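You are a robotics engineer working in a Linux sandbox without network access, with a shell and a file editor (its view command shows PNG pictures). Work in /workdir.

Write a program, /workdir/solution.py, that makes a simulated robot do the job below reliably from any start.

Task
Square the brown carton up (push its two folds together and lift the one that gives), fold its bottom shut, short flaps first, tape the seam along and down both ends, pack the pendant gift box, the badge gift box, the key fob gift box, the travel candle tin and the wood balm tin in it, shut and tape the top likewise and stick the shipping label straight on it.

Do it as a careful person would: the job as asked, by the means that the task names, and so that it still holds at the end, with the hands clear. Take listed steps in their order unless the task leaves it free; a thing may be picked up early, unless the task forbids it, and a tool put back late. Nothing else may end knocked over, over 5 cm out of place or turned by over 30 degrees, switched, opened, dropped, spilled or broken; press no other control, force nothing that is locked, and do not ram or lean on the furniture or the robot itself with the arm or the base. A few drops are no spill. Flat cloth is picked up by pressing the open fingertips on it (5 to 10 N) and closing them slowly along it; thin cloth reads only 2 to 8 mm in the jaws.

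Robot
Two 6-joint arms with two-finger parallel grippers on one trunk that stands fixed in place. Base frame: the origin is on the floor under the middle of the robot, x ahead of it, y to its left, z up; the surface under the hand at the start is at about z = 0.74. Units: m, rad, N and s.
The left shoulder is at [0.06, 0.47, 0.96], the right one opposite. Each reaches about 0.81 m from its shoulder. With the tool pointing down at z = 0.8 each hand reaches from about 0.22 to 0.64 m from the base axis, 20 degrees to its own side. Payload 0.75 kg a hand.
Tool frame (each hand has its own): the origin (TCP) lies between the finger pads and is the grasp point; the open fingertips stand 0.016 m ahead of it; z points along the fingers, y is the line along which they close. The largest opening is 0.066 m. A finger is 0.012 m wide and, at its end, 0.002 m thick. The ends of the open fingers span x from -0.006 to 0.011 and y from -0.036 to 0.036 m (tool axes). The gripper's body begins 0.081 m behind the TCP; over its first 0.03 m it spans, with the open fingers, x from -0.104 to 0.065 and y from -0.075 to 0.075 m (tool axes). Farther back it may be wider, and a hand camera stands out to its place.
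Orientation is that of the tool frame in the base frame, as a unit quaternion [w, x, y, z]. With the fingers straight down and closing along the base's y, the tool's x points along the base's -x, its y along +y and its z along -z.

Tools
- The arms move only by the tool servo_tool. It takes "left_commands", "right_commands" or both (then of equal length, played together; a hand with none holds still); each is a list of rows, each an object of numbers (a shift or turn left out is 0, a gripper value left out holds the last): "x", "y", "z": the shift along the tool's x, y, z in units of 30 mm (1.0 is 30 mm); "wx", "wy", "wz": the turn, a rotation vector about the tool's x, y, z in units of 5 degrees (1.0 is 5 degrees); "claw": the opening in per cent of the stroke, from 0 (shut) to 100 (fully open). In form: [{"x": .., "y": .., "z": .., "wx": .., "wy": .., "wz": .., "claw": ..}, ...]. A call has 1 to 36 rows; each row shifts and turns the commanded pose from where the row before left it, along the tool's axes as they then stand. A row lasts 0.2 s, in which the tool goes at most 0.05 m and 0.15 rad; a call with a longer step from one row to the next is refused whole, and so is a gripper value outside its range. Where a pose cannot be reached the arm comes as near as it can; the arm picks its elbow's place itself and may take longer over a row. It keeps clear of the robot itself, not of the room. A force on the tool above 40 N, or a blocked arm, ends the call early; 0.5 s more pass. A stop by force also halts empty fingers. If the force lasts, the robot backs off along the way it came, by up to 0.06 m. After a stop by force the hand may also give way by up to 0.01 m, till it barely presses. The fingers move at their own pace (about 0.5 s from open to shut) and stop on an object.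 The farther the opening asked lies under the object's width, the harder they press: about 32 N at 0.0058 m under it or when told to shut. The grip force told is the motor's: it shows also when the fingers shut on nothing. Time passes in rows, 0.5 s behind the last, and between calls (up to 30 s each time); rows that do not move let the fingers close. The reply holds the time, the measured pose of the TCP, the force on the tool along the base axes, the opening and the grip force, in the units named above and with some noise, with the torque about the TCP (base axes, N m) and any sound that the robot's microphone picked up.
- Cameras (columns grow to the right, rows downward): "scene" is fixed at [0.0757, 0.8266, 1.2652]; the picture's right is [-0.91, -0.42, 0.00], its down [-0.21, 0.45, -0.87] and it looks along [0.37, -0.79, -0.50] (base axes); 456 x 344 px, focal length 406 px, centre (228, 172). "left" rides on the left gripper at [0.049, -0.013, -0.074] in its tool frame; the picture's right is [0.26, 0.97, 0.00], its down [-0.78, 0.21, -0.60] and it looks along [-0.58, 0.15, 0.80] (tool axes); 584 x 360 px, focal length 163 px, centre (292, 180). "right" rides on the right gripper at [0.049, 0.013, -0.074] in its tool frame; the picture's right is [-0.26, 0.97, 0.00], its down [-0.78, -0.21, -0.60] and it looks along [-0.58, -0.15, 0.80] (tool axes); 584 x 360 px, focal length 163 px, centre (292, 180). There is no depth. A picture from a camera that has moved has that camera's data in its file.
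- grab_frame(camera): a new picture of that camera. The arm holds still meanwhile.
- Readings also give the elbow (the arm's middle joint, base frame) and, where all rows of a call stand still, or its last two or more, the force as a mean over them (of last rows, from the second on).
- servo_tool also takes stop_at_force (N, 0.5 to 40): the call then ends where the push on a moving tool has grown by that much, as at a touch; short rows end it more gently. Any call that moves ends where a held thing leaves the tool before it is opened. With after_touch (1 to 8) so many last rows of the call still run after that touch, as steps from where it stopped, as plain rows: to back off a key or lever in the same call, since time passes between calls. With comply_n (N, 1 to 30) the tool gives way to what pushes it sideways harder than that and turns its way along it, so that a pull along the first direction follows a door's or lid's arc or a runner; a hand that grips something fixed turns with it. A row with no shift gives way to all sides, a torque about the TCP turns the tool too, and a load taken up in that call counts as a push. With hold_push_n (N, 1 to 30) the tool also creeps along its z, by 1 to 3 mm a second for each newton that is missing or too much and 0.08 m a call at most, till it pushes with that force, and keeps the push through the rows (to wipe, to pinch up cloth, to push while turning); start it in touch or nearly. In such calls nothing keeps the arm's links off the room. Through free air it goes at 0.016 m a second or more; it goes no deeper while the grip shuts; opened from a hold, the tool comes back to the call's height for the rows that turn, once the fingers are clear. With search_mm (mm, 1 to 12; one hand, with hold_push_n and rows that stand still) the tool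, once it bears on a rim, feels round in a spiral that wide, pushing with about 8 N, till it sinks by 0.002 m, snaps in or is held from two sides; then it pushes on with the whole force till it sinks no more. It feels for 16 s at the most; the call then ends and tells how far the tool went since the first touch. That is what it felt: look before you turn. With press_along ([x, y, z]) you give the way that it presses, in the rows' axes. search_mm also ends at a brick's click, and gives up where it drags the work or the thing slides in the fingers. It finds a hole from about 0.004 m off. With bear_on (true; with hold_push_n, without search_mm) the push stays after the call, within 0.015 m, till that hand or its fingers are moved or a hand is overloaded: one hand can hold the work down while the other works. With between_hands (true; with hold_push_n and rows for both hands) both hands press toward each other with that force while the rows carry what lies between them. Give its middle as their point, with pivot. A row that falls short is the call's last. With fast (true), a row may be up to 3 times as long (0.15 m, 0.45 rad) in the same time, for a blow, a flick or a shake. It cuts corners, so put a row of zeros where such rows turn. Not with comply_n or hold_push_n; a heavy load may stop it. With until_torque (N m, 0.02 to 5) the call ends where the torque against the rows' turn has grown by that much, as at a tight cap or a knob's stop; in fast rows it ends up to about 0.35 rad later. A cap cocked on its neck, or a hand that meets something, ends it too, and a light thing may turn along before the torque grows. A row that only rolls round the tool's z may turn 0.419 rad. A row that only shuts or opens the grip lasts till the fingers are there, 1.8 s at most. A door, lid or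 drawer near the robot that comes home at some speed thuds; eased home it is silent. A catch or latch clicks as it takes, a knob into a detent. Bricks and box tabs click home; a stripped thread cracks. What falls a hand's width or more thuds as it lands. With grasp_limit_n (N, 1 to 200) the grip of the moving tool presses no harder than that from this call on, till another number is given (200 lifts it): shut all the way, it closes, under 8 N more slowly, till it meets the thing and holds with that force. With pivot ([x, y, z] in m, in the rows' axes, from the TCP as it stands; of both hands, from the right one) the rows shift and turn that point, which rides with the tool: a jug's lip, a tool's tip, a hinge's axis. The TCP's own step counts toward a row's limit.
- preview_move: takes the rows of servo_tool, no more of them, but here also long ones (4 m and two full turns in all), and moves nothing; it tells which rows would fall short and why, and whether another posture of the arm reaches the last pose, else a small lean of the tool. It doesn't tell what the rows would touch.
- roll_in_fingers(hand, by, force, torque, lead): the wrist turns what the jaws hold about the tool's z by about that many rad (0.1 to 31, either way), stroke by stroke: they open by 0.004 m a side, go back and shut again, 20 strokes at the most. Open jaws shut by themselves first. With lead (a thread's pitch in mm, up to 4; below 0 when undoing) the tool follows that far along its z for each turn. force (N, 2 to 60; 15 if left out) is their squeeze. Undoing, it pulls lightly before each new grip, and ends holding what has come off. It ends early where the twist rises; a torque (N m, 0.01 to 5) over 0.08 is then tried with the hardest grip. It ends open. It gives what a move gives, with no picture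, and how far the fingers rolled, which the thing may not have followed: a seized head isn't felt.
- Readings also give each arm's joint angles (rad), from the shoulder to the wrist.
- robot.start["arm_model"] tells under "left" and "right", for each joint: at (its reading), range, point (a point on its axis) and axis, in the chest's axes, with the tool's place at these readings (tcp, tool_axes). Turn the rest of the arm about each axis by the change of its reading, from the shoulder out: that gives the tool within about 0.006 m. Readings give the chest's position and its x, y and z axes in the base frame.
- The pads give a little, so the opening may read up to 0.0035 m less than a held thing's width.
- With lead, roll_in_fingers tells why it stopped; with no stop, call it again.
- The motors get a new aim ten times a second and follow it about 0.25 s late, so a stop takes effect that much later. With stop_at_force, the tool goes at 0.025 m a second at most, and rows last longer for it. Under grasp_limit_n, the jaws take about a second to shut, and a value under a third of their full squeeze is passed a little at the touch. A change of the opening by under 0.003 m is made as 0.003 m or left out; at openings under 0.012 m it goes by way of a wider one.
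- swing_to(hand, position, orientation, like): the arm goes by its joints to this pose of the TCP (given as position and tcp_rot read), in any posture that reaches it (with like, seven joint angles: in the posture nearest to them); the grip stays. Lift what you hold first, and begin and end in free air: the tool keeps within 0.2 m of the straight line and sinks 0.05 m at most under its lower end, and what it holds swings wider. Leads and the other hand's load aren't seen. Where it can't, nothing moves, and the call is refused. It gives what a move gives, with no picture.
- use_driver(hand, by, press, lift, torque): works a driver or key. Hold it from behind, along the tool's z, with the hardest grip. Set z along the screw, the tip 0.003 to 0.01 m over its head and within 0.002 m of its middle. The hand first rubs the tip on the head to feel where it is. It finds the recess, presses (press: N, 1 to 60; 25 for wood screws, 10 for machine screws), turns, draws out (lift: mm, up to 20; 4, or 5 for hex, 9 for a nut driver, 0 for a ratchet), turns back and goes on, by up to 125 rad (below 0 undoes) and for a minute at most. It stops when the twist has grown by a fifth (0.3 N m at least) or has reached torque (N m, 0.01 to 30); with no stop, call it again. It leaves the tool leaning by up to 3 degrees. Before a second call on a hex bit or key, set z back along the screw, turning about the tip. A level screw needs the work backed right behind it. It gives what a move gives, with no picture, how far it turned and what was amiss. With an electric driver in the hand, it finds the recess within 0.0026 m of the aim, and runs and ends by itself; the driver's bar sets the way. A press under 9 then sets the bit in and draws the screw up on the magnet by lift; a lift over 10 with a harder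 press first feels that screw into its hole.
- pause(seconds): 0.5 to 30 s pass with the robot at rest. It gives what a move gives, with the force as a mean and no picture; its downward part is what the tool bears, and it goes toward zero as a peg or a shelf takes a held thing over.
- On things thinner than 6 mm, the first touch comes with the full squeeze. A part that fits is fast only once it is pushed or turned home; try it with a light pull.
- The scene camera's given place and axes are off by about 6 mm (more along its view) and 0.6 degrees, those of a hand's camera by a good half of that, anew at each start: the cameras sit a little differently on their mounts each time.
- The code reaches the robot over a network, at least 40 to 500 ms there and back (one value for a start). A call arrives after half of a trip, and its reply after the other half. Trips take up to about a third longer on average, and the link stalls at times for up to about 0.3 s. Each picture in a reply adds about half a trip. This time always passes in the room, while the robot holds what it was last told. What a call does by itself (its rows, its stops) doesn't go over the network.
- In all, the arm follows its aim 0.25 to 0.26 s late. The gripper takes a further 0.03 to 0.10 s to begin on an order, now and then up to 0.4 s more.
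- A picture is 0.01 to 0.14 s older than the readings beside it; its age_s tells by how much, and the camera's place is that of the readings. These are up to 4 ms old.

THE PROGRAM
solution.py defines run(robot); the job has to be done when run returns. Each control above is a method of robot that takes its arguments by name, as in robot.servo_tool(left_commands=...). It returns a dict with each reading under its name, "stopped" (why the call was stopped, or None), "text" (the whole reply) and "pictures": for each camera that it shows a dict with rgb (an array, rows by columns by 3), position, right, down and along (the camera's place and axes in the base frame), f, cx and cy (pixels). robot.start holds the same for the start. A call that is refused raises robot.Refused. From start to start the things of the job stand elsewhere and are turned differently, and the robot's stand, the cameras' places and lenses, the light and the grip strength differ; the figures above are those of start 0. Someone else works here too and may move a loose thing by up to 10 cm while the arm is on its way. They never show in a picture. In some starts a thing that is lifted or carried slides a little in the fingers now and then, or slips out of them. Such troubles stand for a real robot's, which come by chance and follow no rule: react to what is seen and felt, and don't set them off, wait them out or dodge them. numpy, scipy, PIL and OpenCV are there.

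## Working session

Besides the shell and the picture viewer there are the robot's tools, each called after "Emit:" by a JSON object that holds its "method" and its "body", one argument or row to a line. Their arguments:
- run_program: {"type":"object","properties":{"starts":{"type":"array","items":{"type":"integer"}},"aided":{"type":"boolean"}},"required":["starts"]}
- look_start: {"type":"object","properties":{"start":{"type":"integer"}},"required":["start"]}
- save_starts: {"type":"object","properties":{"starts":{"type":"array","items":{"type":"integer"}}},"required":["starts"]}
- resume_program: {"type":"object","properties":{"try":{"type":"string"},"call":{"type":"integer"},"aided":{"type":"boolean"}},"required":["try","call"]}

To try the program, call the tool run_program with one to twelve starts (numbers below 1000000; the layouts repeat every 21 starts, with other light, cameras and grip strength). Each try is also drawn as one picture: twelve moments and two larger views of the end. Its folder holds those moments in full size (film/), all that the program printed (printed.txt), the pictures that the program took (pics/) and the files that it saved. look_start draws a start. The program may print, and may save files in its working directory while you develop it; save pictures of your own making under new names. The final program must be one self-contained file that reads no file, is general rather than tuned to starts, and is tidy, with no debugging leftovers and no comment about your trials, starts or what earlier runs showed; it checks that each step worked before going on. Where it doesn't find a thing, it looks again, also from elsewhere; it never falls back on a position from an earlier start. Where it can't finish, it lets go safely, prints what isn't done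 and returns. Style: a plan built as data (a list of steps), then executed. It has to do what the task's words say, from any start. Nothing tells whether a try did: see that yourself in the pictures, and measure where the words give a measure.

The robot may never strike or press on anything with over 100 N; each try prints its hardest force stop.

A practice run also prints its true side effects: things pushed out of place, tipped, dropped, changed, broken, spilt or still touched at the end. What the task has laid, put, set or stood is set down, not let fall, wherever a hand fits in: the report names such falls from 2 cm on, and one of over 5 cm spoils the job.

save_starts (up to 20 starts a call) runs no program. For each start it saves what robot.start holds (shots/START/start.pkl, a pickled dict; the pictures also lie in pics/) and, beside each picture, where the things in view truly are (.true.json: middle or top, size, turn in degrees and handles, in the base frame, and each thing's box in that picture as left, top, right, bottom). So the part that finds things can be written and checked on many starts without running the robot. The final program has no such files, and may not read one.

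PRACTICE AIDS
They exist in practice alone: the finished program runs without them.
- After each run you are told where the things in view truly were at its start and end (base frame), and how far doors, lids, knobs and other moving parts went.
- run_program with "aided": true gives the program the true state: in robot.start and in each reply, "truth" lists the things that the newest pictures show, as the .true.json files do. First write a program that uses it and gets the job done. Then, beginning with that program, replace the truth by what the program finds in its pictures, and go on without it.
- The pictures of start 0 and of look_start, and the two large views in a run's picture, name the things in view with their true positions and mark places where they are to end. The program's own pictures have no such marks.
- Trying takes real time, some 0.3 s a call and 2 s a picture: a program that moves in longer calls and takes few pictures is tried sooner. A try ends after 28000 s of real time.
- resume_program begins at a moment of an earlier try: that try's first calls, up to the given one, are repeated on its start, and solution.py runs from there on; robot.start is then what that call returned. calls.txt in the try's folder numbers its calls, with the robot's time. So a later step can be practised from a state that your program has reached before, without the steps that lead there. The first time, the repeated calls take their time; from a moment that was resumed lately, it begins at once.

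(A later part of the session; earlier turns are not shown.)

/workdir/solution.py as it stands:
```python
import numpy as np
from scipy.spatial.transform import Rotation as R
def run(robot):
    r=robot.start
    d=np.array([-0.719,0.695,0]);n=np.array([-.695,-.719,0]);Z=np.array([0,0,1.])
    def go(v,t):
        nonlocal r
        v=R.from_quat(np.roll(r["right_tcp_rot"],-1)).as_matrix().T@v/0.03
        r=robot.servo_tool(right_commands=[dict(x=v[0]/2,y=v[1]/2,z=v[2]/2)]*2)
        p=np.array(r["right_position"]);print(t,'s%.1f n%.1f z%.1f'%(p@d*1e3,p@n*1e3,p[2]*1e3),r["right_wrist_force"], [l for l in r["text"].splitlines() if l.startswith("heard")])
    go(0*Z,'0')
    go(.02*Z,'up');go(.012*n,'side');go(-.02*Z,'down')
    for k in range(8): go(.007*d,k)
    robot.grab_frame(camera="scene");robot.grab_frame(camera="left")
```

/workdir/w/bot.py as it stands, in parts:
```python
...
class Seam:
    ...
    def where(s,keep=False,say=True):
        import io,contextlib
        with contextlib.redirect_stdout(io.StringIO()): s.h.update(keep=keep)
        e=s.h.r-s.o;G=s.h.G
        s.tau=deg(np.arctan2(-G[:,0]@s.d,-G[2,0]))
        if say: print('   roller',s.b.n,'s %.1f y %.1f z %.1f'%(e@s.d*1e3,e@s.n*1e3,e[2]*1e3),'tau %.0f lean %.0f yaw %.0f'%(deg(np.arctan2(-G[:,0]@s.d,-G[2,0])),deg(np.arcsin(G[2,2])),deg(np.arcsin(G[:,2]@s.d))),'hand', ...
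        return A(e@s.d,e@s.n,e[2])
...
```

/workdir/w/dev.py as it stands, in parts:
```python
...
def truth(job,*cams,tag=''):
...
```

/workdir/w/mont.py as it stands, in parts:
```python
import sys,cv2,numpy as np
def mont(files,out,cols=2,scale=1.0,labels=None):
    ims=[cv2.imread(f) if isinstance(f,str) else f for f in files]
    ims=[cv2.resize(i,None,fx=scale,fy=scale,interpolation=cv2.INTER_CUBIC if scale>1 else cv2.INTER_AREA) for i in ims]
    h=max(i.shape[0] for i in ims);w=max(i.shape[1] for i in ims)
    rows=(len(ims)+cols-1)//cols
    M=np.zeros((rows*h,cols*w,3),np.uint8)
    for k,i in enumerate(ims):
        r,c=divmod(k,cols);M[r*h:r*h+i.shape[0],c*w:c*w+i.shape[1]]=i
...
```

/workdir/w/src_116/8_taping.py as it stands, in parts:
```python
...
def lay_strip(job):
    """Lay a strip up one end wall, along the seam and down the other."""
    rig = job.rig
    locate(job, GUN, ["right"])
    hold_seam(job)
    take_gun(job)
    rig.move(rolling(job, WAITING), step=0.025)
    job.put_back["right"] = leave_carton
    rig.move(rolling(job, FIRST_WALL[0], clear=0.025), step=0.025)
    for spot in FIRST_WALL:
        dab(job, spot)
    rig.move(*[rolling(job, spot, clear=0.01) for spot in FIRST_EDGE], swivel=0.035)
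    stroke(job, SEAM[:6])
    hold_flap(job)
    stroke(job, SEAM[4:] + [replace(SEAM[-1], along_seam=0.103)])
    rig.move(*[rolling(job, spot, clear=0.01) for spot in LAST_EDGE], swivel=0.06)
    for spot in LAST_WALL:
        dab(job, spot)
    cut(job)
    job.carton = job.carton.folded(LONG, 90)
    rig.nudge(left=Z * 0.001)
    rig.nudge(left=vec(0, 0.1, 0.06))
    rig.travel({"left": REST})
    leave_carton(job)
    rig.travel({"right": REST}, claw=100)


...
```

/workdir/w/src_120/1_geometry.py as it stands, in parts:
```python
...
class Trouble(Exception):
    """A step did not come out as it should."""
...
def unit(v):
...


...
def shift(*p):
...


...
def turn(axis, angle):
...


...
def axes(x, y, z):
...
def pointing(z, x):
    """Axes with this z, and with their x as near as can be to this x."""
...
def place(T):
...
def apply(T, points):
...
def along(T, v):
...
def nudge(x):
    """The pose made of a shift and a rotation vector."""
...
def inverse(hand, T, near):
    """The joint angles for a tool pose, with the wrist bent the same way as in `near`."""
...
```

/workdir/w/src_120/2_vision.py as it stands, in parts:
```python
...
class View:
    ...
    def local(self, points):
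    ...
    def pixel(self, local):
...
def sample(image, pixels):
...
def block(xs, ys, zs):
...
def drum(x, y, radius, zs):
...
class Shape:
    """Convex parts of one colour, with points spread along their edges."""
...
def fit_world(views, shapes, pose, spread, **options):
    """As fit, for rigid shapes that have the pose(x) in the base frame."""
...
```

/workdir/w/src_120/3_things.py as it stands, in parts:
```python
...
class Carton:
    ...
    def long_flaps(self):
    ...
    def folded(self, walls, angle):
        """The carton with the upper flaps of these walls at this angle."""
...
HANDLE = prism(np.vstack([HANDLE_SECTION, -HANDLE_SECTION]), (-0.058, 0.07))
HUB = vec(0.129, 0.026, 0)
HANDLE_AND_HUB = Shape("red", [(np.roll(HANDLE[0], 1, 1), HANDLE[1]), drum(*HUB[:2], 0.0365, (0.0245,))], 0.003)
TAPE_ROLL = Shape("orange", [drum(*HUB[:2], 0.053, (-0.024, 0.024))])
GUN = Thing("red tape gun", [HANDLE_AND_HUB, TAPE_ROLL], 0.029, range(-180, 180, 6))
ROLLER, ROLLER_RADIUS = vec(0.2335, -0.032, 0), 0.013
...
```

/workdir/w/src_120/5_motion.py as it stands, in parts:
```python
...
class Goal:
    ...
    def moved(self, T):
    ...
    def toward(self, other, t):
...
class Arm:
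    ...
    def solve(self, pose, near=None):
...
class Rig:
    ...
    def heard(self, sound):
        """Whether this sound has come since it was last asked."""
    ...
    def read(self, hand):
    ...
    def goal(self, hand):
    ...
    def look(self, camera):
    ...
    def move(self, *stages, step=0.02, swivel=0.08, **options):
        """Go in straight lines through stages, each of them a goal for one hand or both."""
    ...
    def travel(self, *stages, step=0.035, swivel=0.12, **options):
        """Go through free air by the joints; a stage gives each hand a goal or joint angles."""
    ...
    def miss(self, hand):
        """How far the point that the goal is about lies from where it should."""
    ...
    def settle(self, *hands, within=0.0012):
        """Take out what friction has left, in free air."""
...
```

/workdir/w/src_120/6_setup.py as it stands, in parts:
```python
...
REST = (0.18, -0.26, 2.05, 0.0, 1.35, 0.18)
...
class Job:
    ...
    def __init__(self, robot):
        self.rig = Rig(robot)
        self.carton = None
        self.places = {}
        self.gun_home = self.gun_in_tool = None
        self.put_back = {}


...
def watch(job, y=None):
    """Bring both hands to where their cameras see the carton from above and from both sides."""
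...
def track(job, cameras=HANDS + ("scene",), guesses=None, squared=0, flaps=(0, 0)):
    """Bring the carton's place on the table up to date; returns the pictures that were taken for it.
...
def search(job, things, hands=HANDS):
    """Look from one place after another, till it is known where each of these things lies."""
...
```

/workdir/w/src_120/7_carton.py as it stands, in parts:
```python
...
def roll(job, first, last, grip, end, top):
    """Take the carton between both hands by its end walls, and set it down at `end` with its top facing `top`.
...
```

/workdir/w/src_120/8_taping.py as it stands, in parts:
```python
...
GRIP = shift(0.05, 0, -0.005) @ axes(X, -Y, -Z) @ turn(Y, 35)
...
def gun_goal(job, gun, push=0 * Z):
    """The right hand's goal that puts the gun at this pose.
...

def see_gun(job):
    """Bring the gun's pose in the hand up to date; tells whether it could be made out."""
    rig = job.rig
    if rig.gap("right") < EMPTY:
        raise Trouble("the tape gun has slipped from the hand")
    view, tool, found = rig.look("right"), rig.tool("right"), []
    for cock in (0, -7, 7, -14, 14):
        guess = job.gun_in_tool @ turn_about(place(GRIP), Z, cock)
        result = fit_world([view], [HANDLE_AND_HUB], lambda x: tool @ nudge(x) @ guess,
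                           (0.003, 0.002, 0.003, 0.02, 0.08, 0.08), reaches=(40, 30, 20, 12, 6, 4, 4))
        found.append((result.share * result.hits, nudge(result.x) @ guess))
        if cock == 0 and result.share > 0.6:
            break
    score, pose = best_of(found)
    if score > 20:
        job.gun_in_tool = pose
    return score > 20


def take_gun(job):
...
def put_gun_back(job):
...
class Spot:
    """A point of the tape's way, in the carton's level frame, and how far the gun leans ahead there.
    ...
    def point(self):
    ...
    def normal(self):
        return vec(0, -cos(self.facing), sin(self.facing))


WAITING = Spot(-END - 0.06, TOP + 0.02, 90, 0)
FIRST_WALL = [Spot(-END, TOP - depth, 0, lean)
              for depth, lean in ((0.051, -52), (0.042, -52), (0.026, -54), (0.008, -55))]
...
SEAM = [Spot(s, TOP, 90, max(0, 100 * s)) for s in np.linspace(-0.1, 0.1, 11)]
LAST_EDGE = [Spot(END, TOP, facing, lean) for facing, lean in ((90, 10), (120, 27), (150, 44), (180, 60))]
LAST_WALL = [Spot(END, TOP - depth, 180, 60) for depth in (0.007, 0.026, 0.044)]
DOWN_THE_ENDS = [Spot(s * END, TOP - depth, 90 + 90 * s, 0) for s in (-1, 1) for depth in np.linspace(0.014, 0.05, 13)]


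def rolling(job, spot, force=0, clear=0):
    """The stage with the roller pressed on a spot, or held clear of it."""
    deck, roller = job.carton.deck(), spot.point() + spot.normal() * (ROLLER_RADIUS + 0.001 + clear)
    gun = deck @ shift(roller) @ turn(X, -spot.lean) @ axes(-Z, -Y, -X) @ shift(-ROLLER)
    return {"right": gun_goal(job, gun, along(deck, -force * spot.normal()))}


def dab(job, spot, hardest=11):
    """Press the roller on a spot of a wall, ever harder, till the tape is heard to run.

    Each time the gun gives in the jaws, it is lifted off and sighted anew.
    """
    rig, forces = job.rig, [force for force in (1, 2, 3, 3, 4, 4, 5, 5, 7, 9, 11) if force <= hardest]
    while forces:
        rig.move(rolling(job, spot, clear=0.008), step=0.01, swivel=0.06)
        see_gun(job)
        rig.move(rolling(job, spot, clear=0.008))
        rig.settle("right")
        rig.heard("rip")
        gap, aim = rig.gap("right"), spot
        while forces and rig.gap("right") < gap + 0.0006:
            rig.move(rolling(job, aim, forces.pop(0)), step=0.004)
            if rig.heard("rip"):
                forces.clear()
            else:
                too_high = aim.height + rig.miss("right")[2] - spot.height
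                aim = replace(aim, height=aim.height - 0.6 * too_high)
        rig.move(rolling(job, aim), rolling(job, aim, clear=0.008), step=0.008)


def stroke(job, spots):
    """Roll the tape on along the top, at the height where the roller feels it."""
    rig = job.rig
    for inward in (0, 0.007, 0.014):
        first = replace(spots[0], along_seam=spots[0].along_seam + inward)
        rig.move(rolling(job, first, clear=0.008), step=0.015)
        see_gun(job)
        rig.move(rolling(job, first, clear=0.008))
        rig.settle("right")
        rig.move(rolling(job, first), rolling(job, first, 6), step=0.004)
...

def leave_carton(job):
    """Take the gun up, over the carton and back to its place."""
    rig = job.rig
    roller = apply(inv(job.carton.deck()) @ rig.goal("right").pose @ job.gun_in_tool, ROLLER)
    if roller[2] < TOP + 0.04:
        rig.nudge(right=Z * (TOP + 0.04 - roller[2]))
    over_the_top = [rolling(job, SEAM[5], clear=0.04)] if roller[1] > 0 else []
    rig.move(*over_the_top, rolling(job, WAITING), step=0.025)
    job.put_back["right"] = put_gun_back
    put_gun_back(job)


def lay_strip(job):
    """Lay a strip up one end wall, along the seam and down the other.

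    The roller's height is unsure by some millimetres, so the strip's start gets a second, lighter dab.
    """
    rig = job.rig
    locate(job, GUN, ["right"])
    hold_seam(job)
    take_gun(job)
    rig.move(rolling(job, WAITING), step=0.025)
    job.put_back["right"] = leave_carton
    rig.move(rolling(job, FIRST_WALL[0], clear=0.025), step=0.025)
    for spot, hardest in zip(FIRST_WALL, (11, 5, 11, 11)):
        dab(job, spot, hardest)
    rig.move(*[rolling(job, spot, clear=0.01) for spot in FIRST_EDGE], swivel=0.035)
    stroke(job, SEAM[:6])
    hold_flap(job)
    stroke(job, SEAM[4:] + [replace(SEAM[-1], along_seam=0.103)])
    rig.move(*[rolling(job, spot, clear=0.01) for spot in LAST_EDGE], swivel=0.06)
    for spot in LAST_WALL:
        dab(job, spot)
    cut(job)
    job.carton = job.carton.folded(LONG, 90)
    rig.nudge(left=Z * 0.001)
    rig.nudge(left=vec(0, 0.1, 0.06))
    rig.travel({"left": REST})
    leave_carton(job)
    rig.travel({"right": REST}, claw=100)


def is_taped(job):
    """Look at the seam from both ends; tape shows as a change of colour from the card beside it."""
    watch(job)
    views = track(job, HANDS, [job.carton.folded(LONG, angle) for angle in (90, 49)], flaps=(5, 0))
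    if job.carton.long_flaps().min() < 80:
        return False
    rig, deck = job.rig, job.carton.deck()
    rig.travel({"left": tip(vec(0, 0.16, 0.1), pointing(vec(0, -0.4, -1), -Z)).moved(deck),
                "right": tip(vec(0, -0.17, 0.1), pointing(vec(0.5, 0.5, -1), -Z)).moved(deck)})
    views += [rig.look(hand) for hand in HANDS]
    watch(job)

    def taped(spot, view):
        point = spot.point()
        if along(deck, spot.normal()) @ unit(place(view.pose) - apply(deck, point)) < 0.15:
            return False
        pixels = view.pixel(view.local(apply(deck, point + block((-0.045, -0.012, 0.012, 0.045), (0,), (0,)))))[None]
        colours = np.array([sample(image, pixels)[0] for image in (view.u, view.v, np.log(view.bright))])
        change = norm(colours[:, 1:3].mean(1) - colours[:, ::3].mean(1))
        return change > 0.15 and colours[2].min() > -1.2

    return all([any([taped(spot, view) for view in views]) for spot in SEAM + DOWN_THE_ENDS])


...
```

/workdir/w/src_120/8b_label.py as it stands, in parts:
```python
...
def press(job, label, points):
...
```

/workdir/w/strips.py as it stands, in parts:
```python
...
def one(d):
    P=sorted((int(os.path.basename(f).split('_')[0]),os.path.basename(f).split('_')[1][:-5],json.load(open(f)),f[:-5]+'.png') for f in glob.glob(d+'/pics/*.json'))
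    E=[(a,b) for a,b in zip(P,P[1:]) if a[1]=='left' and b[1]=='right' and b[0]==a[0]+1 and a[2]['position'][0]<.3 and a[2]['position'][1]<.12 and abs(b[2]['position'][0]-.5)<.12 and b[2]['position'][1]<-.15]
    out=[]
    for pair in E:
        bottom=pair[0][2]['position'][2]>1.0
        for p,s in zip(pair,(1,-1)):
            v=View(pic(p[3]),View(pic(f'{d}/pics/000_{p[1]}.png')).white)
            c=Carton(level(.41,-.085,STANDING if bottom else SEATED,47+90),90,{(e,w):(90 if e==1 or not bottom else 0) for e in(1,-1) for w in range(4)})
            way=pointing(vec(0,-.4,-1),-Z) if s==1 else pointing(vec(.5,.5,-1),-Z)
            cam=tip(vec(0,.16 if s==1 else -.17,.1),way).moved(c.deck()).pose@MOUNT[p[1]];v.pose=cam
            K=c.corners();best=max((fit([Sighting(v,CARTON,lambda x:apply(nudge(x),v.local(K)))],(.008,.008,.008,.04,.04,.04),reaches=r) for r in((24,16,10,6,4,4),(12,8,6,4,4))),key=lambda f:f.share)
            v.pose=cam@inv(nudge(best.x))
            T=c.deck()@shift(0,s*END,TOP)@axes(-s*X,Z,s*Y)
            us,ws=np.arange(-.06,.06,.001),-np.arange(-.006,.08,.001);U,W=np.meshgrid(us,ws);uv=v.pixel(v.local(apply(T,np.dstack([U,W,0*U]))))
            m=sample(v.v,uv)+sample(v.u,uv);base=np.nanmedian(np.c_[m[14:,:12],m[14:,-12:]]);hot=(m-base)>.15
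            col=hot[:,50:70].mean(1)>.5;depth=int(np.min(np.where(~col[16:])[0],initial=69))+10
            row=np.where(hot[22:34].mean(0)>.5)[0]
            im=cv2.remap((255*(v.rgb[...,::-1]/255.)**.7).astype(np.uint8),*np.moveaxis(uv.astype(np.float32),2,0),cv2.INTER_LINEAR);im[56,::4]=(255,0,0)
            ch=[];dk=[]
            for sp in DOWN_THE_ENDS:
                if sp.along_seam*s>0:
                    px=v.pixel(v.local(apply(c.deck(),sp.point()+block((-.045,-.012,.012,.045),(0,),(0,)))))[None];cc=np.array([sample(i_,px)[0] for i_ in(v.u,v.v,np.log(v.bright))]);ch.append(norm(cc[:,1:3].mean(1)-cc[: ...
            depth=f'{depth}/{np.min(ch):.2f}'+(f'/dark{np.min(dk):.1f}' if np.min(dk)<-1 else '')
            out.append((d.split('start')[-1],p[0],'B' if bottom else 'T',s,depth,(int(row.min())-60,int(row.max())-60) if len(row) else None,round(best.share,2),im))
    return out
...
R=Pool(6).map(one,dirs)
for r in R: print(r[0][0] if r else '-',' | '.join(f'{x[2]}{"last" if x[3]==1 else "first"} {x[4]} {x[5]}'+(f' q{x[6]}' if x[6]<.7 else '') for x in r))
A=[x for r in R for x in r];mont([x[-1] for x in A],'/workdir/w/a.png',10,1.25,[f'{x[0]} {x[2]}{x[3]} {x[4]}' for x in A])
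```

```bash
cd /workdir && python3 - <<'E'
import re
p='w/src/3_things.py';s=open(p).read()
s=s.replace('''HANDLE_AND_HUB = Shape("red", [(np.roll(HANDLE[0], 1, 1), HANDLE[1]), drum(*HUB[:2], 0.0365, (0.0245,))], 0.003)
''','''HUB_DISC = drum(*HUB[:2], 0.0365, (0.0245,))
HUB_ALONE = Shape("red", [HUB_DISC], 0.003)
HANDLE_AND_HUB = Shape("red", [(np.roll(HANDLE[0], 1, 1), HANDLE[1]), HUB_DISC], 0.003)
''');open(p,'w').write(s)
p='w/src/6_setup.py';s=open(p).read()
s=s.replace('''        self.gun_home = self.gun_in_tool = None
''','''        self.gun_home = self.gun_in_tool = None
        self.roller_aside = self.roller_sunk = 0
''');open(p,'w').write(s)
p='w/src/8_taping.py';s=open(p).read()
def cut(name):
    global s
    m=re.search(r'^def %s\(.*?(?=^\S)'%name,s[0:]+'\nX',re.S|re.M)
    a=s.index('def %s('%name);b=s.index('\n\n\n',a)
    return a,b
def put(name,text):
    global s
    a=s.index('def %s('%name);b=s.index('\n\n\n',a);s=s[:a]+text.strip('\n')+s[b:]
put('see_gun','''
def see_gun(job):
    """Bring the gun's pose in the hand up to date; tells whether it could be made out.

    The roll is fitted first, since a gleam along the handle can pass for its edge from afar.
    """
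    rig, guess = job.rig, job.gun_in_tool
    if rig.gap("right") < EMPTY:
        raise Trouble("the tape gun has slipped from the hand")
    view, tool = rig.look("right"), rig.tool("right")
    for red, reaches in ((HUB_ALONE, (60, 40, 30, 20, 12)), (HANDLE_AND_HUB, (12, 8, 6, 4, 4))):
        result = fit_world([view], [red, TAPE_ROLL], lambda x: tool @ nudge(x) @ guess,
                           (0.008, 0.002, 0.008, 0.03, 0.2, 0.15), reaches=reaches)
        guess = nudge(result.x) @ guess
    seen = result.share * result.hits > 20
    if seen:
        job.gun_in_tool = guess
    return seen
''')
put('rolling','''
def rolling(job, spot, force=0, clear=0):
    """The stage with the roller pressed on a spot, or held clear of it."""
    deck = job.carton.deck()
    roller = spot.point() + spot.normal() * (ROLLER_RADIUS + 0.001 + clear) + X * job.roller_aside
    gun = deck @ shift(roller) @ turn(X, -spot.lean) @ axes(-Z, -Y, -X) @ shift(-ROLLER)
    return {"right": gun_goal(job, gun, along(deck, -force * spot.normal()))}


def either_side(job, press, spot):
    """Press on a spot, and to either side of it if the tape is not heard to run; a shift that works is kept."""
    kept = job.roller_aside
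    for aside in sorted((0, -0.01, 0.01), key=lambda aside: abs(aside - kept)):
        job.roller_aside = aside
        if press(job, spot):
            return True
    job.roller_aside = kept
    return False
''')
put('dab','''
def dab(job, spot, hardest=11):
    """Press the roller on a spot of a wall, ever harder; tells whether the tape was heard to run.

    Each time the gun gives in the jaws, it is lifted off and sighted anew.
    """
    rig, has_run = job.rig, False
    forces = [force for force in (1, 2, 3, 3, 4, 4, 5, 5, 7, 9, 11) if force <= hardest]
    while forces and not has_run:
        rig.move(rolling(job, spot, clear=0.008), step=0.01, swivel=0.06)
        see_gun(job)
        rig.move(rolling(job, spot, clear=0.008))
        rig.settle("right")
        rig.heard("rip")
        gap, aim = rig.gap("right"), spot
        while forces and not has_run and rig.gap("right") < gap + 0.0006:
            rig.move(rolling(job, aim, forces.pop(0)), step=0.004)
            has_run = rig.heard("rip")
            if not has_run:
                too_high = aim.height + rig.miss("right")[2] - spot.height
                aim = replace(aim, height=aim.height - 0.6 * too_high)
        rig.move(rolling(job, aim), rolling(job, aim, clear=0.008), step=0.008)
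    return has_run


def dab_wall(job, spots):
    """Stick the tape to an end wall in three stretches; a spot that is not needed for them gets a light dab."""
    stuck = 0
    for number, spot in enumerate(spots, 1):
        due = max(1, 3 - len(spots) + number)
        stuck += either_side(job, dab, spot) if stuck < due else dab(job, spot, 5)
''')
put('stroke','''
def set_down(job, spot):
    """Press the roller on the top, at the height where it feels it; tells whether the tape was heard to run."""
    rig = job.rig
    rig.heard("rip")
    for inward in (0, 0.007, 0.014):
        aim = spot.farther(-np.sign(spot.along_seam) * inward)
        if rig.goal("right").push.any():
            rig.nudge(right=0.012 * Z, step=0.004)
        rig.move(rolling(job, aim, clear=0.008), step=0.015)
        see_gun(job)
        rig.move(rolling(job, aim, clear=0.008))
        rig.settle("right")
        rig.move(rolling(job, aim), rolling(job, aim, 6), step=0.004)
        slid_off_the_edge = norm(rig.miss("right")[:2]) > 0.01
        if not slid_off_the_edge:
            break
    job.roller_sunk = np.clip(-rig.miss("right")[2], 0, 0.01)
    rig.move(rolling(job, aim, 6, -job.roller_sunk), step=0.007)
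    return rig.heard("rip")


def roll_on(job, spot):
    """Roll on to a spot, or a little beyond; tells whether the tape was heard to run."""
    for beyond in (0, 0.008):
        job.rig.move(rolling(job, spot.farther(beyond), 6, -job.roller_sunk), step=0.007)
        if job.rig.heard("rip"):
            return True
    return False


def stroke(job, spots):
    """Roll the tape on along the top; where it does not take, the roller is set down anew."""
    for spot in spots:
        if spot is spots[0] or not roll_on(job, spot):
            either_side(job, set_down, spot)
    job.rig.move(rolling(job, spots[-1]), rolling(job, spots[-1], clear=0.008), step=0.008)
''')
s=s.replace('''        return vec(0, -cos(self.facing), sin(self.facing))
''','''        return vec(0, -cos(self.facing), sin(self.facing))

    def farther(self, by):
        return replace(self, along_seam=self.along_seam + by)
''')
put('leave_carton','''
def leave_carton(job):
    """Take the gun back to its place, high enough to clear flaps that have sprung up."""
    rig = job.rig
    roller = apply(inv(job.carton.deck()) @ rig.goal("right").pose @ job.gun_in_tool, ROLLER)
    if roller[2] < TOP + 0.08:
        rig.nudge(right=Z * (TOP + 0.08 - roller[2]))
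    rig.move(rolling(job, WAITING, clear=0.045), rolling(job, WAITING), step=0.025)
    job.put_back["right"] = put_gun_back
    put_gun_back(job)
''')
s=s.replace('''    """Lay a strip up one end wall, along the seam and down the other.

    The roller's height is unsure by some millimetres, so the strip's start gets a second, lighter dab.
    """
    rig = job.rig
''','''    """Lay a strip up one end wall, along the seam and down the other."""
    rig, job.roller_aside = job.rig, 0
''')
s=s.replace('''    for spot, hardest in zip(FIRST_WALL, (11, 5, 11, 11)):
        dab(job, spot, hardest)
''','''    dab_wall(job, FIRST_WALL)
''').replace('''stroke(job, SEAM[4:] + [replace(SEAM[-1], along_seam=0.103)])''','stroke(job, SEAM[6:])').replace('''    for spot in LAST_WALL:
        dab(job, spot)
''','''    dab_wall(job, LAST_WALL)
''')
open(p,'w').write(s)
E
grep -n "best_of" w/src/* | wc -l
python3 - <<'E'
exec(open('/workdir/w/lib.py').read())
import itertools,types
rng=np.random.default_rng(0)
for name,site in (('bottom',BOTTOM_UP),('top',TOP_UP)):
  for label,high in (('old',0),('new',1)):
    bad=0;why=[]
    for t in range(60):
        deck=site@shift(*rng.uniform(-.018,.018,2),0)@turn(Z,rng.uniform(-8,8))
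        job=types.SimpleNamespace(carton=types.SimpleNamespace(deck=lambda:deck),roller_aside=rng.choice([0,.01,-.01]),gun_in_tool=turn(Z,rng.uniform(-12,12))@turn(Y,rng.uniform(-12,12))@inv(GRIP))
        arm=Arm('right',vec(*REST));q=inverse('right',rolling(job,SEAM[5])['right'].pose,vec(.775,.072,1.77,-.044,.412,-.017))
        G=[rolling(job,s,clear=.01)['right'] for s in [SEAM[5],SEAM[-1]]+LAST_EDGE]+[rolling(job,Spot(END,TOP+.05,180,35),clear=.025)['right']]
        n0=len(G)
        if high: G+=[G[-1].moved(shift(.03*Z)),rolling(job,WAITING,clear=.045)['right'],rolling(job,WAITING)['right']]
        else: G+=[rolling(job,SEAM[5],clear=.04)['right'],rolling(job,WAITING)['right']]
        try:
            for i,(a,b) in enumerate(zip(G,G[1:])):
                for k in np.linspace(0,1,9):
                    q2=arm.solve(a.toward(b,k).pose,q);why.append(abs(q2-q).max()) if i>=n0-1 else 0;q=q2
        except Trouble as e: bad+=1;print('  ',name,label,i,e)
    print(name,label,'bad',bad,'largest joint step %.2f'%max(why))
E
```

```text
3
bottom old bad 0 largest joint step 0.43
   bottom new 4 the right arm cannot reach [0.25 0.11 1.07]
   bottom new 7 the right arm cannot reach [ 0.61 -0.2   1.18]
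   bottom new 7 the right arm cannot reach [ 0.6  -0.22  1.18]
   bottom new 4 the right arm cannot reach [0.22 0.16 1.02]
   bottom new 6 the right arm cannot reach [0.26 0.09 1.16]
   bottom new 6 the right arm cannot reach [0.27 0.1  1.16]
bottom new bad 6 largest joint step 0.51
top old bad 0 largest joint step 1.31
   top new 4 the right arm cannot reach [0.24 0.13 0.96]
   top new 4 the right arm cannot reach [0.22 0.14 0.96]
   top new 0 the right arm cannot reach [ 0.41 -0.11  1.05]
top new bad 3 largest joint step 1.02
```

```bash
cd /workdir && python3 - <<'E'
exec(open('/workdir/w/lib.py').read())
import types,collections
def paths(job,last):
    R=lambda *a,**k:rolling(job,*a,**k)['right']
    up=last.moved(shift(.02*Z))
    return {'old':[R(SEAM[5],clear=.04),R(WAITING)],
     'a':[up,R(WAITING,clear=.036),R(WAITING)],
     'b':[up,R(Spot(-END-.02,TOP,90,0),clear=.056),R(WAITING)],
     'c':[up,R(Spot(-END-.02,TOP,90,15),clear=.056),R(WAITING)],
     'd':[up,R(Spot(-END-.02,TOP,90,-15),clear=.056),R(WAITING)],
     'e':[R(Spot(END+.02,TOP,90,25),clear=.056),R(Spot(-END-.02,TOP,90,10),clear=.056),R(WAITING)],
     'f':[R(Spot(END+.02,TOP,90,45),clear=.056),R(Spot(-END-.02,TOP,90,25),clear=.056),R(WAITING)]}
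for name,site in (('bottom',BOTTOM_UP),('top',TOP_UP)):
    rng=np.random.default_rng(0);C=collections.Counter();step=collections.defaultdict(list);lim=collections.Counter()
    for t in range(120):
        deck=site@shift(*rng.uniform(-.018,.018,2),0)@turn(Z,rng.uniform(-8,8))
        job=types.SimpleNamespace(carton=types.SimpleNamespace(deck=lambda:deck),roller_aside=0,gun_in_tool=turn(Z,rng.uniform(-12,12))@turn(Y,rng.uniform(-12,12))@inv(GRIP))
        arm=Arm('right',vec(*REST));q=inverse('right',rolling(job,SEAM[5])['right'].pose,vec(.775,.072,1.77,-.044,.412,-.017))
        G=[rolling(job,s,clear=.01)['right'] for s in [SEAM[5],SEAM[-1]]+LAST_EDGE]+[rolling(job,Spot(END,TOP+.05,180,35),clear=.025)['right']]
        def go(G,q):
            m=0
            for i,(a,b) in enumerate(zip(G,G[1:])):
                for k in np.linspace(0,1,9):
                    try: q2=arm.solve(a.toward(b,k).pose,q)
                    except Trouble:
                        q2=inverse('right',a.toward(b,k).pose,q);raise Trouble(f'{i} j{np.where((q2<JOINT_LOW)|(q2>JOINT_HIGH))[0]}')
                    m=max(m,abs(q2-q).max());q=q2
            return q,m
        try: q,_=go(G,q)
        except Trouble as e: C['before '+str(e)]+=1;continue
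        for k,P in paths(job,G[-1]).items():
            try: step[k].append(go([G[-1]]+P,q)[1])
            except Trouble as e: C[k+' '+str(e)]+=1
    print(name,dict(C),{k:round(float(np.percentile(v,95)),2) for k,v in step.items()})
print(JOINT_LOW,JOINT_HIGH,END,TOP)
E
```

```text
bottom {'before 4 j[]': 6, 'before 3 j[]': 1} {'old': 0.38, 'a': 0.49, 'b': 0.45, 'c': 0.38, 'd': 0.53, 'e': 0.32, 'f': 0.39}
top {'before 4 j[]': 6} {'old': 1.01, 'a': 1.1, 'b': 0.98, 'c': 0.93, 'd': 1.06, 'e': 0.76, 'f': 1.14}
[-3.05 -1.81  0.04 -3.05 -1.83 -3.05] [3.05 1.22 3.11 3.05 2.2  3.05] 0.11175 0.05275
```

```bash
cd /workdir && python3 - <<'E'
p='w/src/8_taping.py';s=open(p).read()
a=s.index('def leave_carton(');b=s.index('\n\n\n',a)
s=s[:a]+'''def leave_carton(job):
    """Take the gun back to its place, high enough to clear flaps that have sprung up."""
    rig = job.rig
    roller = apply(inv(job.carton.deck()) @ rig.goal("right").pose @ job.gun_in_tool, ROLLER)
    if roller[2] < TOP + 0.07:
        rig.nudge(right=Z * (TOP + 0.07 - roller[2]))
    rig.move(rolling(job, Spot(-END - 0.02, TOP, 90, 10), clear=0.056), rolling(job, WAITING), step=0.025)
    job.put_back["right"] = put_gun_back
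    put_gun_back(job)'''+s[b:]
open(p,'w').write(s)
E
python3 - <<'E'
exec(open('/workdir/w/lib.py').read())
import types,collections
for name,site in (('bottom',BOTTOM_UP),('top',TOP_UP)):
  for spot,clear in ((LAST_EDGE[-1],.01),(LAST_WALL[0],.008),(LAST_WALL[-1],.008),(Spot(END,TOP-.05,180,35),.025)):
    print(name,spot.lean,'%.3f'%(TOP-spot.height),end=': ')
    for cock,piv in ((0,0),(0,-12),(0,12),(-12,0),(12,0),(12,12),(12,-12),(-12,12),(-12,-12)):
        for k,dy in enumerate(np.arange(0,.1,.005)):
            deck=site@shift(0,dy,0)
            job=types.SimpleNamespace(carton=types.SimpleNamespace(deck=lambda:deck),roller_aside=0,gun_in_tool=turn(Z,cock)@turn(Y,piv)@inv(GRIP))
            try: Arm('right',vec(*REST)).solve(rolling(job,spot,clear=clear)['right'].pose,vec(1.651,.836,1.011,-1.328,1.4,.649))
            except Trouble: break
        print(f'c{cock}p{piv}:{dy*1e3:.0f}',end=' ')
    print()
E
```

```text
bottom 60 0.000: c0p0:85 c0p-12:30 c0p12:95 c-12p0:70 c12p0:95 c12p12:95 c12p-12:45 c-12p12:95 c-12p-12:15 
bottom 60 0.007: c0p0:90 c0p-12:35 c0p12:95 c-12p0:70 c12p0:95 c12p12:95 c12p-12:50 c-12p12:95 c-12p-12:20 
bottom 60 0.044: c0p0:95 c0p-12:45 c0p12:95 c-12p0:75 c12p0:95 c12p12:95 c12p-12:65 c-12p12:95 c-12p-12:25 
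bottom 35 0.050: c0p0:95 c0p-12:95 c0p12:95 c-12p0:95 c12p0:95 c12p12:95 c12p-12:95 c-12p12:95 c-12p-12:75 
top 60 0.000: c0p0:95 c0p-12:50 c0p12:95 c-12p0:75 c12p0:95 c12p12:95 c12p-12:70 c-12p12:95 c-12p-12:30 
top 60 0.007: c0p0:95 c0p-12:50 c0p12:95 c-12p0:75 c12p0:95 c12p12:95 c12p-12:75 c-12p12:95 c-12p-12:30 
top 60 0.044: c0p0:95 c0p-12:55 c0p12:95 c-12p0:65 c12p0:95 c12p12:95 c12p-12:80 c-12p12:95 c-12p-12:20 
top 35 0.050: c0p0:95 c0p-12:95 c0p12:95 c-12p0:95 c12p0:95 c12p12:95 c12p-12:95 c-12p12:95 c-12p-12:95 
```

```bash
cd /workdir && python3 - <<'E'
p='w/src/8_taping.py';s=open(p).read()
a=s.index('def is_taped(');b=s.index('\n\n\n',a)
s=s[:a]+'''def tape_contrast(view, deck, spot):
    """How much the colour at a spot differs from the card beside it; 0 where the view does not show that."""
    point = spot.point()
    if along(deck, spot.normal()) @ unit(place(view.pose) - apply(deck, point)) < 0.15:
        return 0
    pixels = view.pixel(view.local(apply(deck, point + block((-0.045, -0.012, 0.012, 0.045), (0,), (0,)))))[None]
    colours = np.array([sample(image, pixels)[0] for image in (view.u, view.v, np.log(view.bright))])
    return norm(colours[:, 1:3].mean(1) - colours[:, ::3].mean(1)) if colours[2].min() > -1.2 else 0


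def is_taped(job):
    """Look at the seam from above, and closely at both end walls, where the strip may show no gap."""
    watch(job)
    views = track(job, HANDS, [job.carton.folded(LONG, angle) for angle in (90, 49)], flaps=(5, 0))
    if job.carton.long_flaps().min() < 80:
        return False
    rig, deck = job.rig, job.carton.deck()
    rig.travel({"left": tip(vec(0, 0.16, 0.1), pointing(vec(0, -0.4, -1), -Z)).moved(deck),
                "right": tip(vec(0, -0.17, 0.1), pointing(vec(0.5, 0.5, -1), -Z)).moved(deck)})
    close = {hand: rig.look(hand) for hand in HANDS}
    watch(job)
    seam = [max(tape_contrast(view, deck, spot) for view in [*views, *close.values()]) for spot in SEAM]
    ends = [[tape_contrast(close[hand], deck, spot) for spot in DOWN_THE_ENDS[hand]] for hand in HANDS]
    return min(seam) > 0.15 and all(min(end) > max(0.15, 0.55 * np.median(end)) for end in ends)'''+s[b:]
a=s.index('DOWN_THE_ENDS = ');b=s.index('\n',a)
s=s[:a]+'''DOWN_THE_ENDS = {hand: [Spot(s * END, TOP - depth, 90 + 90 * s, 0) for depth in np.linspace(0.014, 0.05, 25)]
                 for hand, s in SIDE.items()}'''+s[b:]
open(p,'w').write(s)
p='w/strips.py';s=open(p).read()
s=s.replace("for sp in DOWN_THE_ENDS:","for sp in sum(DOWN_THE_ENDS.values(),[]):").replace("{np.min(ch):.2f}'","{np.min(ch):.2f}/{np.min(ch)/np.median(ch):.2f}'").replace(""" {x[4]} {x[5]}'+""",""" {x[4]}'+""")
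open(p,'w').write(s)
E
grep -n "^SIDE" w/src/1_*; for r in 120 116; do OMP_NUM_THREADS=1 python3 w/strips.py $r 2>&1 | sed 's/last/l/g; s/first/f/g' | cut -c1-200; done
```

```text
18:SIDE = {"left": 1, "right": -1}
189 Bl 68/0.59/0.96 | Bf 59/0.25/0.94 | Tl 79/0.44/0.92 | Tf 79/0.27/0.97
190 Bl 68/0.50/0.95 | Bf 59/0.23/0.92 | Tl 79/0.43/0.95 | Tf 79/0.24/0.92
191 Bl 69/0.66/0.98 | Bf 58/0.24/0.88 | Tl 79/0.51/0.93 | Tf 79/0.23/0.88
192 Bl 68/0.49/0.94 | Bf 59/0.26/0.94 | Tl 79/0.44/0.96 | Tf 79/0.27/0.97
195 Bl 67/0.51/0.92 | Bf 60/0.25/0.97
201 Bl 67/0.45/0.92 | Bf 59/0.25/0.93 | Tl 79/0.41/0.96 | Tf 79/0.27/0.95
207 Bl 67/0.49/0.97 | Bf 59/0.23/0.93 | Tl 79/0.44/0.96 | Tf 79/0.29/0.90/dark-1.0
210 Bl 67/0.60/0.98 | Bf 59/0.26/0.93 | Tl 79/0.47/0.95 | Tf 79/0.28/0.95
211 Bl 68/0.48/0.94 | Bf 59/0.24/0.96 | Tl 79/0.41/0.92 | Tf 79/0.25/0.93
212 Bl 69/0.62/0.97 | Bf 58/0.26/0.94 | Tl 79/0.50/0.94 | Tf 79/0.22/0.95
213 Bl 68/0.53/0.95 | Bf 59/0.26/0.94 | Tl 79/0.45/0.98 | Tf 79/0.27/0.95
222 Bl 67/0.49/0.97 | Bf 59/0.25/0.96 | Tl 42/0.11/0.25 | Tf 79/0.27/0.94
147 Bl 68/0.58/0.96 | Bf 59/0.26/0.94 | Tl 79/0.47/0.97 | Tf 79/0.26/0.88
148 Bl 67/0.53/0.97 | Bf 59/0.24/0.92 | Tl 79/0.43/0.95 | Tf 79/0.26/0.95
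149 Bl 68/0.65/0.98 | Bf 59/0.25/0.92 | Tl 79/0.52/0.96 | Tf 79/0.21/0.87
150 Bl 68/0.49/0.93 | Bf 58/0.28/0.92 | Tl 79/0.45/0.98 | Tf 79/0.30/0.96
153 Bl 68/0.49/0.98 | Bf 59/0.22/0.90 | Tl 79/0.43/0.96 | Tf 79/0.26/0.93
159 Bl 67/0.47/0.97 | Bf 38/0.01/0.03 | Bl 67/0.47/0.96 | Bf 38/0.01/0.05 | Bl 67/0.45/0.92 | Bf 58/0.22/0.78 | Tl 79/0.40/0.87 | Tf 79/0.26/0.90
165 Bl 67/0.52/0.95 | Bf 59/0.24/0.91 | Tl 79/0.44/0.97 | Tf 79/0.26/0.92
168 Bl 67/0.53/0.98 | Bf 59/0.28/0.94
169 Bl 67/0.47/0.92 | Bf 58/0.24/0.91 | Tl 79/0.42/0.95 | Tf 79/0.24/0.93
170 Bl 69/0.63/0.96 | Bf 59/0.24/0.88 | Tl 79/0.48/0.92 | Tf 79/0.21/0.85
171 Bl 67/0.48/0.91 | Bf 39/0.01/0.02 | Bl 67/0.49/0.88 | Bf 39/0.02/0.06 | Bl 67/0.50/0.94 | Bf 59/0.26/0.90 | Tl 79/0.42/0.91 | Tf 79/0.27/0.95
180 Bl 68/0.46/0.91 | Bf 59/0.24/0.90 | Tl 79/0.41/0.90 | Tf 79/0.25/0.91
```

```bash
cd /workdir && cat > /tmp/tapedbg.py <<'E'
AFTER=False
def wrapdbg(name,tag):
    f=globals()[name]
    def g(job,spot,*a):
        r=f(job,spot,*a)
        where='%.0f'%((TOP-spot.height)*1e3) if name=='dab' else '%.0f'%(spot.along_seam*1e3)
        if not(name=='roll_on' and r): print(f" {tag}{where}{'%+.0f'%(job.roller_aside*1e3) if job.roller_aside else ''}{'' if r else 'X'}",end='')
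        else: print('.',end='')
        return r
    globals()[name]=g
wrapdbg('dab','d');wrapdbg('set_down','s');wrapdbg('roll_on','r')
_is=is_taped
def is_taped(job):
    r=_is(job);print(' taped',r);return r
E
cat > /tmp/bias.py <<'E'
BIAS=[0];_roll=rolling
def rolling(job,spot,force=0,clear=0):
    g=_roll(job,spot,force,clear)['right']
    return {'right':g.moved(shift(along(job.carton.deck(),X*BIAS[0])))}
_dw=dab_wall;_st=stroke;PH=[0]
def step():
    BIAS[0]=PHASES[min(PH[0],len(PHASES)-1)]/1e3;PH[0]+=1;print(' <%d>'%(BIAS[0]*1e3),end='')
def dab_wall(job,s): step();_dw(job,s)
def stroke(job,s): step();_st(job,s)
_lc=leave_carton
def leave_carton(job): BIAS[0]=0;_lc(job)
def extra(job): truth(job,'scene')
E
(cat /tmp/tapedbg.py /tmp/bias.py; echo "PHASES=[17,-17,17,-17,0]") | python3 w/mk.py 17 119_start65 17
```

```text
resume 119_start65 call 546
```

Emit:
{"method": "resume_program", "body": {
  "try": "119_start65",
  "call": 546,
  "aided": true
}}

```text
start 65: the program ran to its end; ended at 1117 s after 255 calls; force stops 0; side effects: none; picture: runs/127_start65/film.png
truly, at the start (base frame, m): brown carton middle [0.48, 0.103, 0.742], turned -115.0 degrees; pendant gift box middle [0.355, 0.309, 0.753], turned -100.0 degrees; brown carton inside top [0.44, 0.122, 0.818], turned -115.0 degrees; badge gift box middle [0.441, 0.414, 0.756], turned -115.0 degrees; key fob gift box middle [0.484, 0.3, 0.751], turned -106.0 degrees; travel candle tin middle [0.577, 0.385, 0.759], turned -77.0 degrees; shipping label middle [0.675, 0.254, 0.815], turned -87.0 degrees; brown carton back bottom flap middle [0.336, 0.005, 0.751], turned to 0.0 degrees (shut 90.0, open 0.0); brown carton right bottom flap middle [0.324, -0.028, 0.744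], turned to -0.0 degrees (shut 90.0, open 0.0); brown carton back wall middle [0.416, -0.033, 0.751], turned to 178.0 degrees (shut 90.0, open 0.0); brown carton left bottom flap middle [0.419, 0.171, 0.748], turned to 0.0 degrees (shut 90.0, open 0.0); brown carton back top flap middle [0.496, -0.071, 0.751], turned to 0.0 degrees (shut 90.0, open 0.0); brown carton front bottom flap middle [0.4, 0.141, 0.742], turned to 0.0 degrees (shut 90.0, open 0.0); brown carton left wall middle [0.496, 0.135, 0.748], turned to 2.0 degrees (shut 90.0, open 0.0); brown carton front top flap middle [0.561, 0.065, 0.742], turned to 0.0 degrees (shut 90.0, open 0.0); brown carton left top flap middle [0.572, 0.098, 0.748], turned to 0.0 degrees (shut 90.0, open 0.0)
truly, at the end (base frame, m): brown carton middle [0.455, -0.03, 0.792], turned -42.0 degrees; shipping label middle [0.675, 0.254, 0.815], turned -87.0 degrees; brown carton back top flap middle [0.382, -0.12, 0.843], turned to 90.3 degrees (shut 90.0, open 0.0); brown carton right top flap middle [0.459, -0.14, 0.835], turned to 95.6 degrees (shut 90.0, open 0.0); brown carton back wall middle [0.356, -0.148, 0.792], turned to 92.5 degrees (shut 90.0, open 0.0); brown carton left top flap middle [0.352, -0.038, 0.835], turned to 96.0 degrees (shut 90.0, open 0.0); brown carton front top flap middle [0.429, -0.059, 0.843], turned to 90.4 degrees (shut 90.0, open 0.0); brown carton right wall middle [0.488, -0.165, 0.792], turned to 87.5 degrees (shut 90.0, open 0.0); brown carton left wall middle [0.323, -0.014, 0.792], turned to 87.5 degrees (shut 90.0, open 0.0); red tape gun middle [0.493, -0.285, 0.769], turned 7.0 degrees
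truly, parts that move: brown carton back bottom flap turns from 90 (shut) to 0 (open) degrees: 0 at the start, 0 to 90.5 on the way, 90 at the end; brown carton right bottom flap turns from 90 (shut) to 0 (open) degrees: -0 at the start, -0 to 172 on the way, 93.9 at the end; brown carton back wall turns from 90 (shut) to 0 (open) degrees: 178 at the start, 45 to 178 on the way, 92.5 at the end; brown carton left bottom flap turns from 90 (shut) to 0 (open) degrees: 0 at the start, 0 to 172 on the way, 92.1 at the end; brown carton back top flap turns from 90 (shut) to 0 (open) degrees: 0 at the start, -79.2 to 90.5 on the way, 90.3 at the end; brown carton front bottom flap turns from 90 (shut) to 0 (open) degrees: 0 at the start, 0 to 90.5 on the way, 90 at the end; brown carton left wall turns from 90 (shut) to 0 (open) degrees: 2 at the start, 2 to 135 on the way, 87.5 at the end; brown carton front top flap turns from 90 (shut) to 0 (open) degrees: 0 at the start, -76.8 to 90.5 on the way, 90.4 at the end
 <17> d51 d42X d26X d26-10 d8-10 <-17> s-100-10X s-100X s-100+10 r-80+10X s-80+10 r-60+10X s-60+10 r-40+10X s-40+10X s-40X s-40-10X.. <17> s20+10X s20X s20-10.... <-17> d7-10X d7 d26 d44 m0.86 taped True
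 [17] >> 801  c 405,-89,792 y48 e 0,1,1 -0.3 w 87.5 lt 96 rt 96
```

```bash
cd /workdir && (cat /tmp/tapedbg.py /tmp/bias.py; echo "PHASES=[0,-36,-36,0,0]") | python3 w/mk.py 19 119_start65 17
```

```text
resume 119_start65 call 546
```

Emit:
{"method": "resume_program", "body": {
  "try": "119_start65",
  "call": 546,
  "aided": true
}}

```text
start 65: the program ran to its end; ended at 1617 s after 665 calls; force stops 0; side effects: none; picture: runs/128_start65/film.png
truly, at the start (base frame, m): brown carton middle [0.48, 0.103, 0.742], turned -115.0 degrees; pendant gift box middle [0.355, 0.309, 0.753], turned -100.0 degrees; brown carton inside top [0.44, 0.122, 0.818], turned -115.0 degrees; badge gift box middle [0.441, 0.414, 0.756], turned -115.0 degrees; key fob gift box middle [0.484, 0.3, 0.751], turned -106.0 degrees; travel candle tin middle [0.577, 0.385, 0.759], turned -77.0 degrees; shipping label middle [0.675, 0.254, 0.815], turned -87.0 degrees; brown carton back bottom flap middle [0.336, 0.005, 0.751], turned to 0.0 degrees (shut 90.0, open 0.0); brown carton right bottom flap middle [0.324, -0.028, 0.744], turned to -0.0 degrees (shut 90.0, open 0.0); brown carton back wall middle [0.416, -0.033, 0.751], turned to 178.0 degrees (shut 90.0, open 0.0); brown carton left bottom flap middle [0.419, 0.171, 0.748], turned to 0.0 degrees (shut 90.0, open 0.0); brown carton back top flap middle [0.496, -0.071, 0.751], turned to 0.0 degrees (shut 90.0, open 0.0); brown carton front bottom flap middle [0.4, 0.141, 0.742], turned to 0.0 degrees (shut 90.0, open 0.0); brown carton left wall middle [0.496, 0.135, 0.748], turned to 2.0 degrees (shut 90.0, open 0.0); brown carton front top flap middle [0.561, 0.065, 0.742], turned to 0.0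 degrees (shut 90.0, open 0.0); brown carton left top flap middle [0.572, 0.098, 0.748], turned to 0.0 degrees (shut 90.0, open 0.0)
truly, at the end (base frame, m): brown carton middle [0.457, -0.034, 0.792], turned -42.0 degrees; shipping label middle [0.431, -0.071, 0.845], turned -131.0 degrees; red tape gun middle [0.498, -0.28, 0.769], turned 8.0 degrees; brown carton back top flap middle [0.385, -0.124, 0.843], turned to 90.3 degrees (shut 90.0, open 0.0); brown carton back wall middle [0.36, -0.153, 0.792], turned to 92.6 degrees (shut 90.0, open 0.0); brown carton right wall middle [0.492, -0.168, 0.792], turned to 87.4 degrees (shut 90.0, open 0.0); brown carton front top flap middle [0.432, -0.062, 0.843], turned to 90.4 degrees (shut 90.0, open 0.0); brown carton left top flap middle [0.355, -0.043, 0.835], turned to 95.7 degrees (shut 90.0, open 0.0)
truly, parts that move: brown carton back bottom flap turns from 90 (shut) to 0 (open) degrees: 0 at the start, 0 to 0 on the way, 0 at the end; brown carton right bottom flap turns from 90 (shut) to 0 (open) degrees: -0 at the start, -0 to 94 on the way, 93.8 at the end; brown carton back wall turns from 90 (shut) to 0 (open) degrees: 178 at the start, 92.4 to 178 on the way, 92.6 at the end; brown carton left bottom flap turns from 90 (shut) to 0 (open) degrees: 0 at the start, 0 to 0 on the way, 0 at the end; brown carton back top flap turns from 90 (shut) to 0 (open) degrees: 0 at the start, 0 to 90.5 on the way, 90.3 at the end; brown carton front bottom flap turns from 90 (shut) to 0 (open) degrees: 0 at the start, 0 to 0 on the way, 0 at the end; brown carton left wall turns from 90 (shut) to 0 (open) degrees: 2 at the start, 2 to 87.6 on the way, 87.4 at the end; brown carton front top flap turns from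 90 (shut) to 0 (open) degrees: 0 at the start, 0 to 90.5 on the way, 90.4 at the end
 <0> d51 d42X d26 d8 <-36> s-100X s-100-10X s-100+10X r-80X s-80X s-80-10X s-80+10X r-60X s-60X s-60-10X s-60+10X r-40X s-40X s-40-10X s-40+10X r-20X s-20X s-20-10X s-20+10X r0X s0X s0-10X s0+10X <-36> s20X s20-10X s20+10X r40X s40X s40-10X s40+10X r60X s60X s60-10X s60+10X r80X s80X s80-10X s80+10X r100X s100X s100-10X s100+10X <0> d7X d7-10 d26-10 d44-10 m0.92 taped False
Could not tape the top: the tape does not stick all the way.
   FAILED at call 969 ['tape:1617']
 >> 970  c 410,-95,792 y49 e 0,1,1 -0.2 w 87.4 lt 96 ft 53 bt 51 rt 96 rb 94
 m0.94 <0> d51 d42 d26X d8 <0> s-100..... <0> s20X s20-10. r60-10X s60-10. r100-10X s100-10 <0> d7-10 d26-10 d44-10 m0.87 taped True
 [17] m0.96 [18] m0.88   L 1209  431,-71,845 yaw -131.0 tilt 0 size 76,114,0 z 844,845 feeder 701,255,777 -87.0 tip 351,154,1030 miss 1,0,-0 F -4,4,-2 g65.8
 [19] >> 1211  c 409,-94,792 y49 e 2,2,1 -0.8 w 87.4 lt 96 rt 96
```

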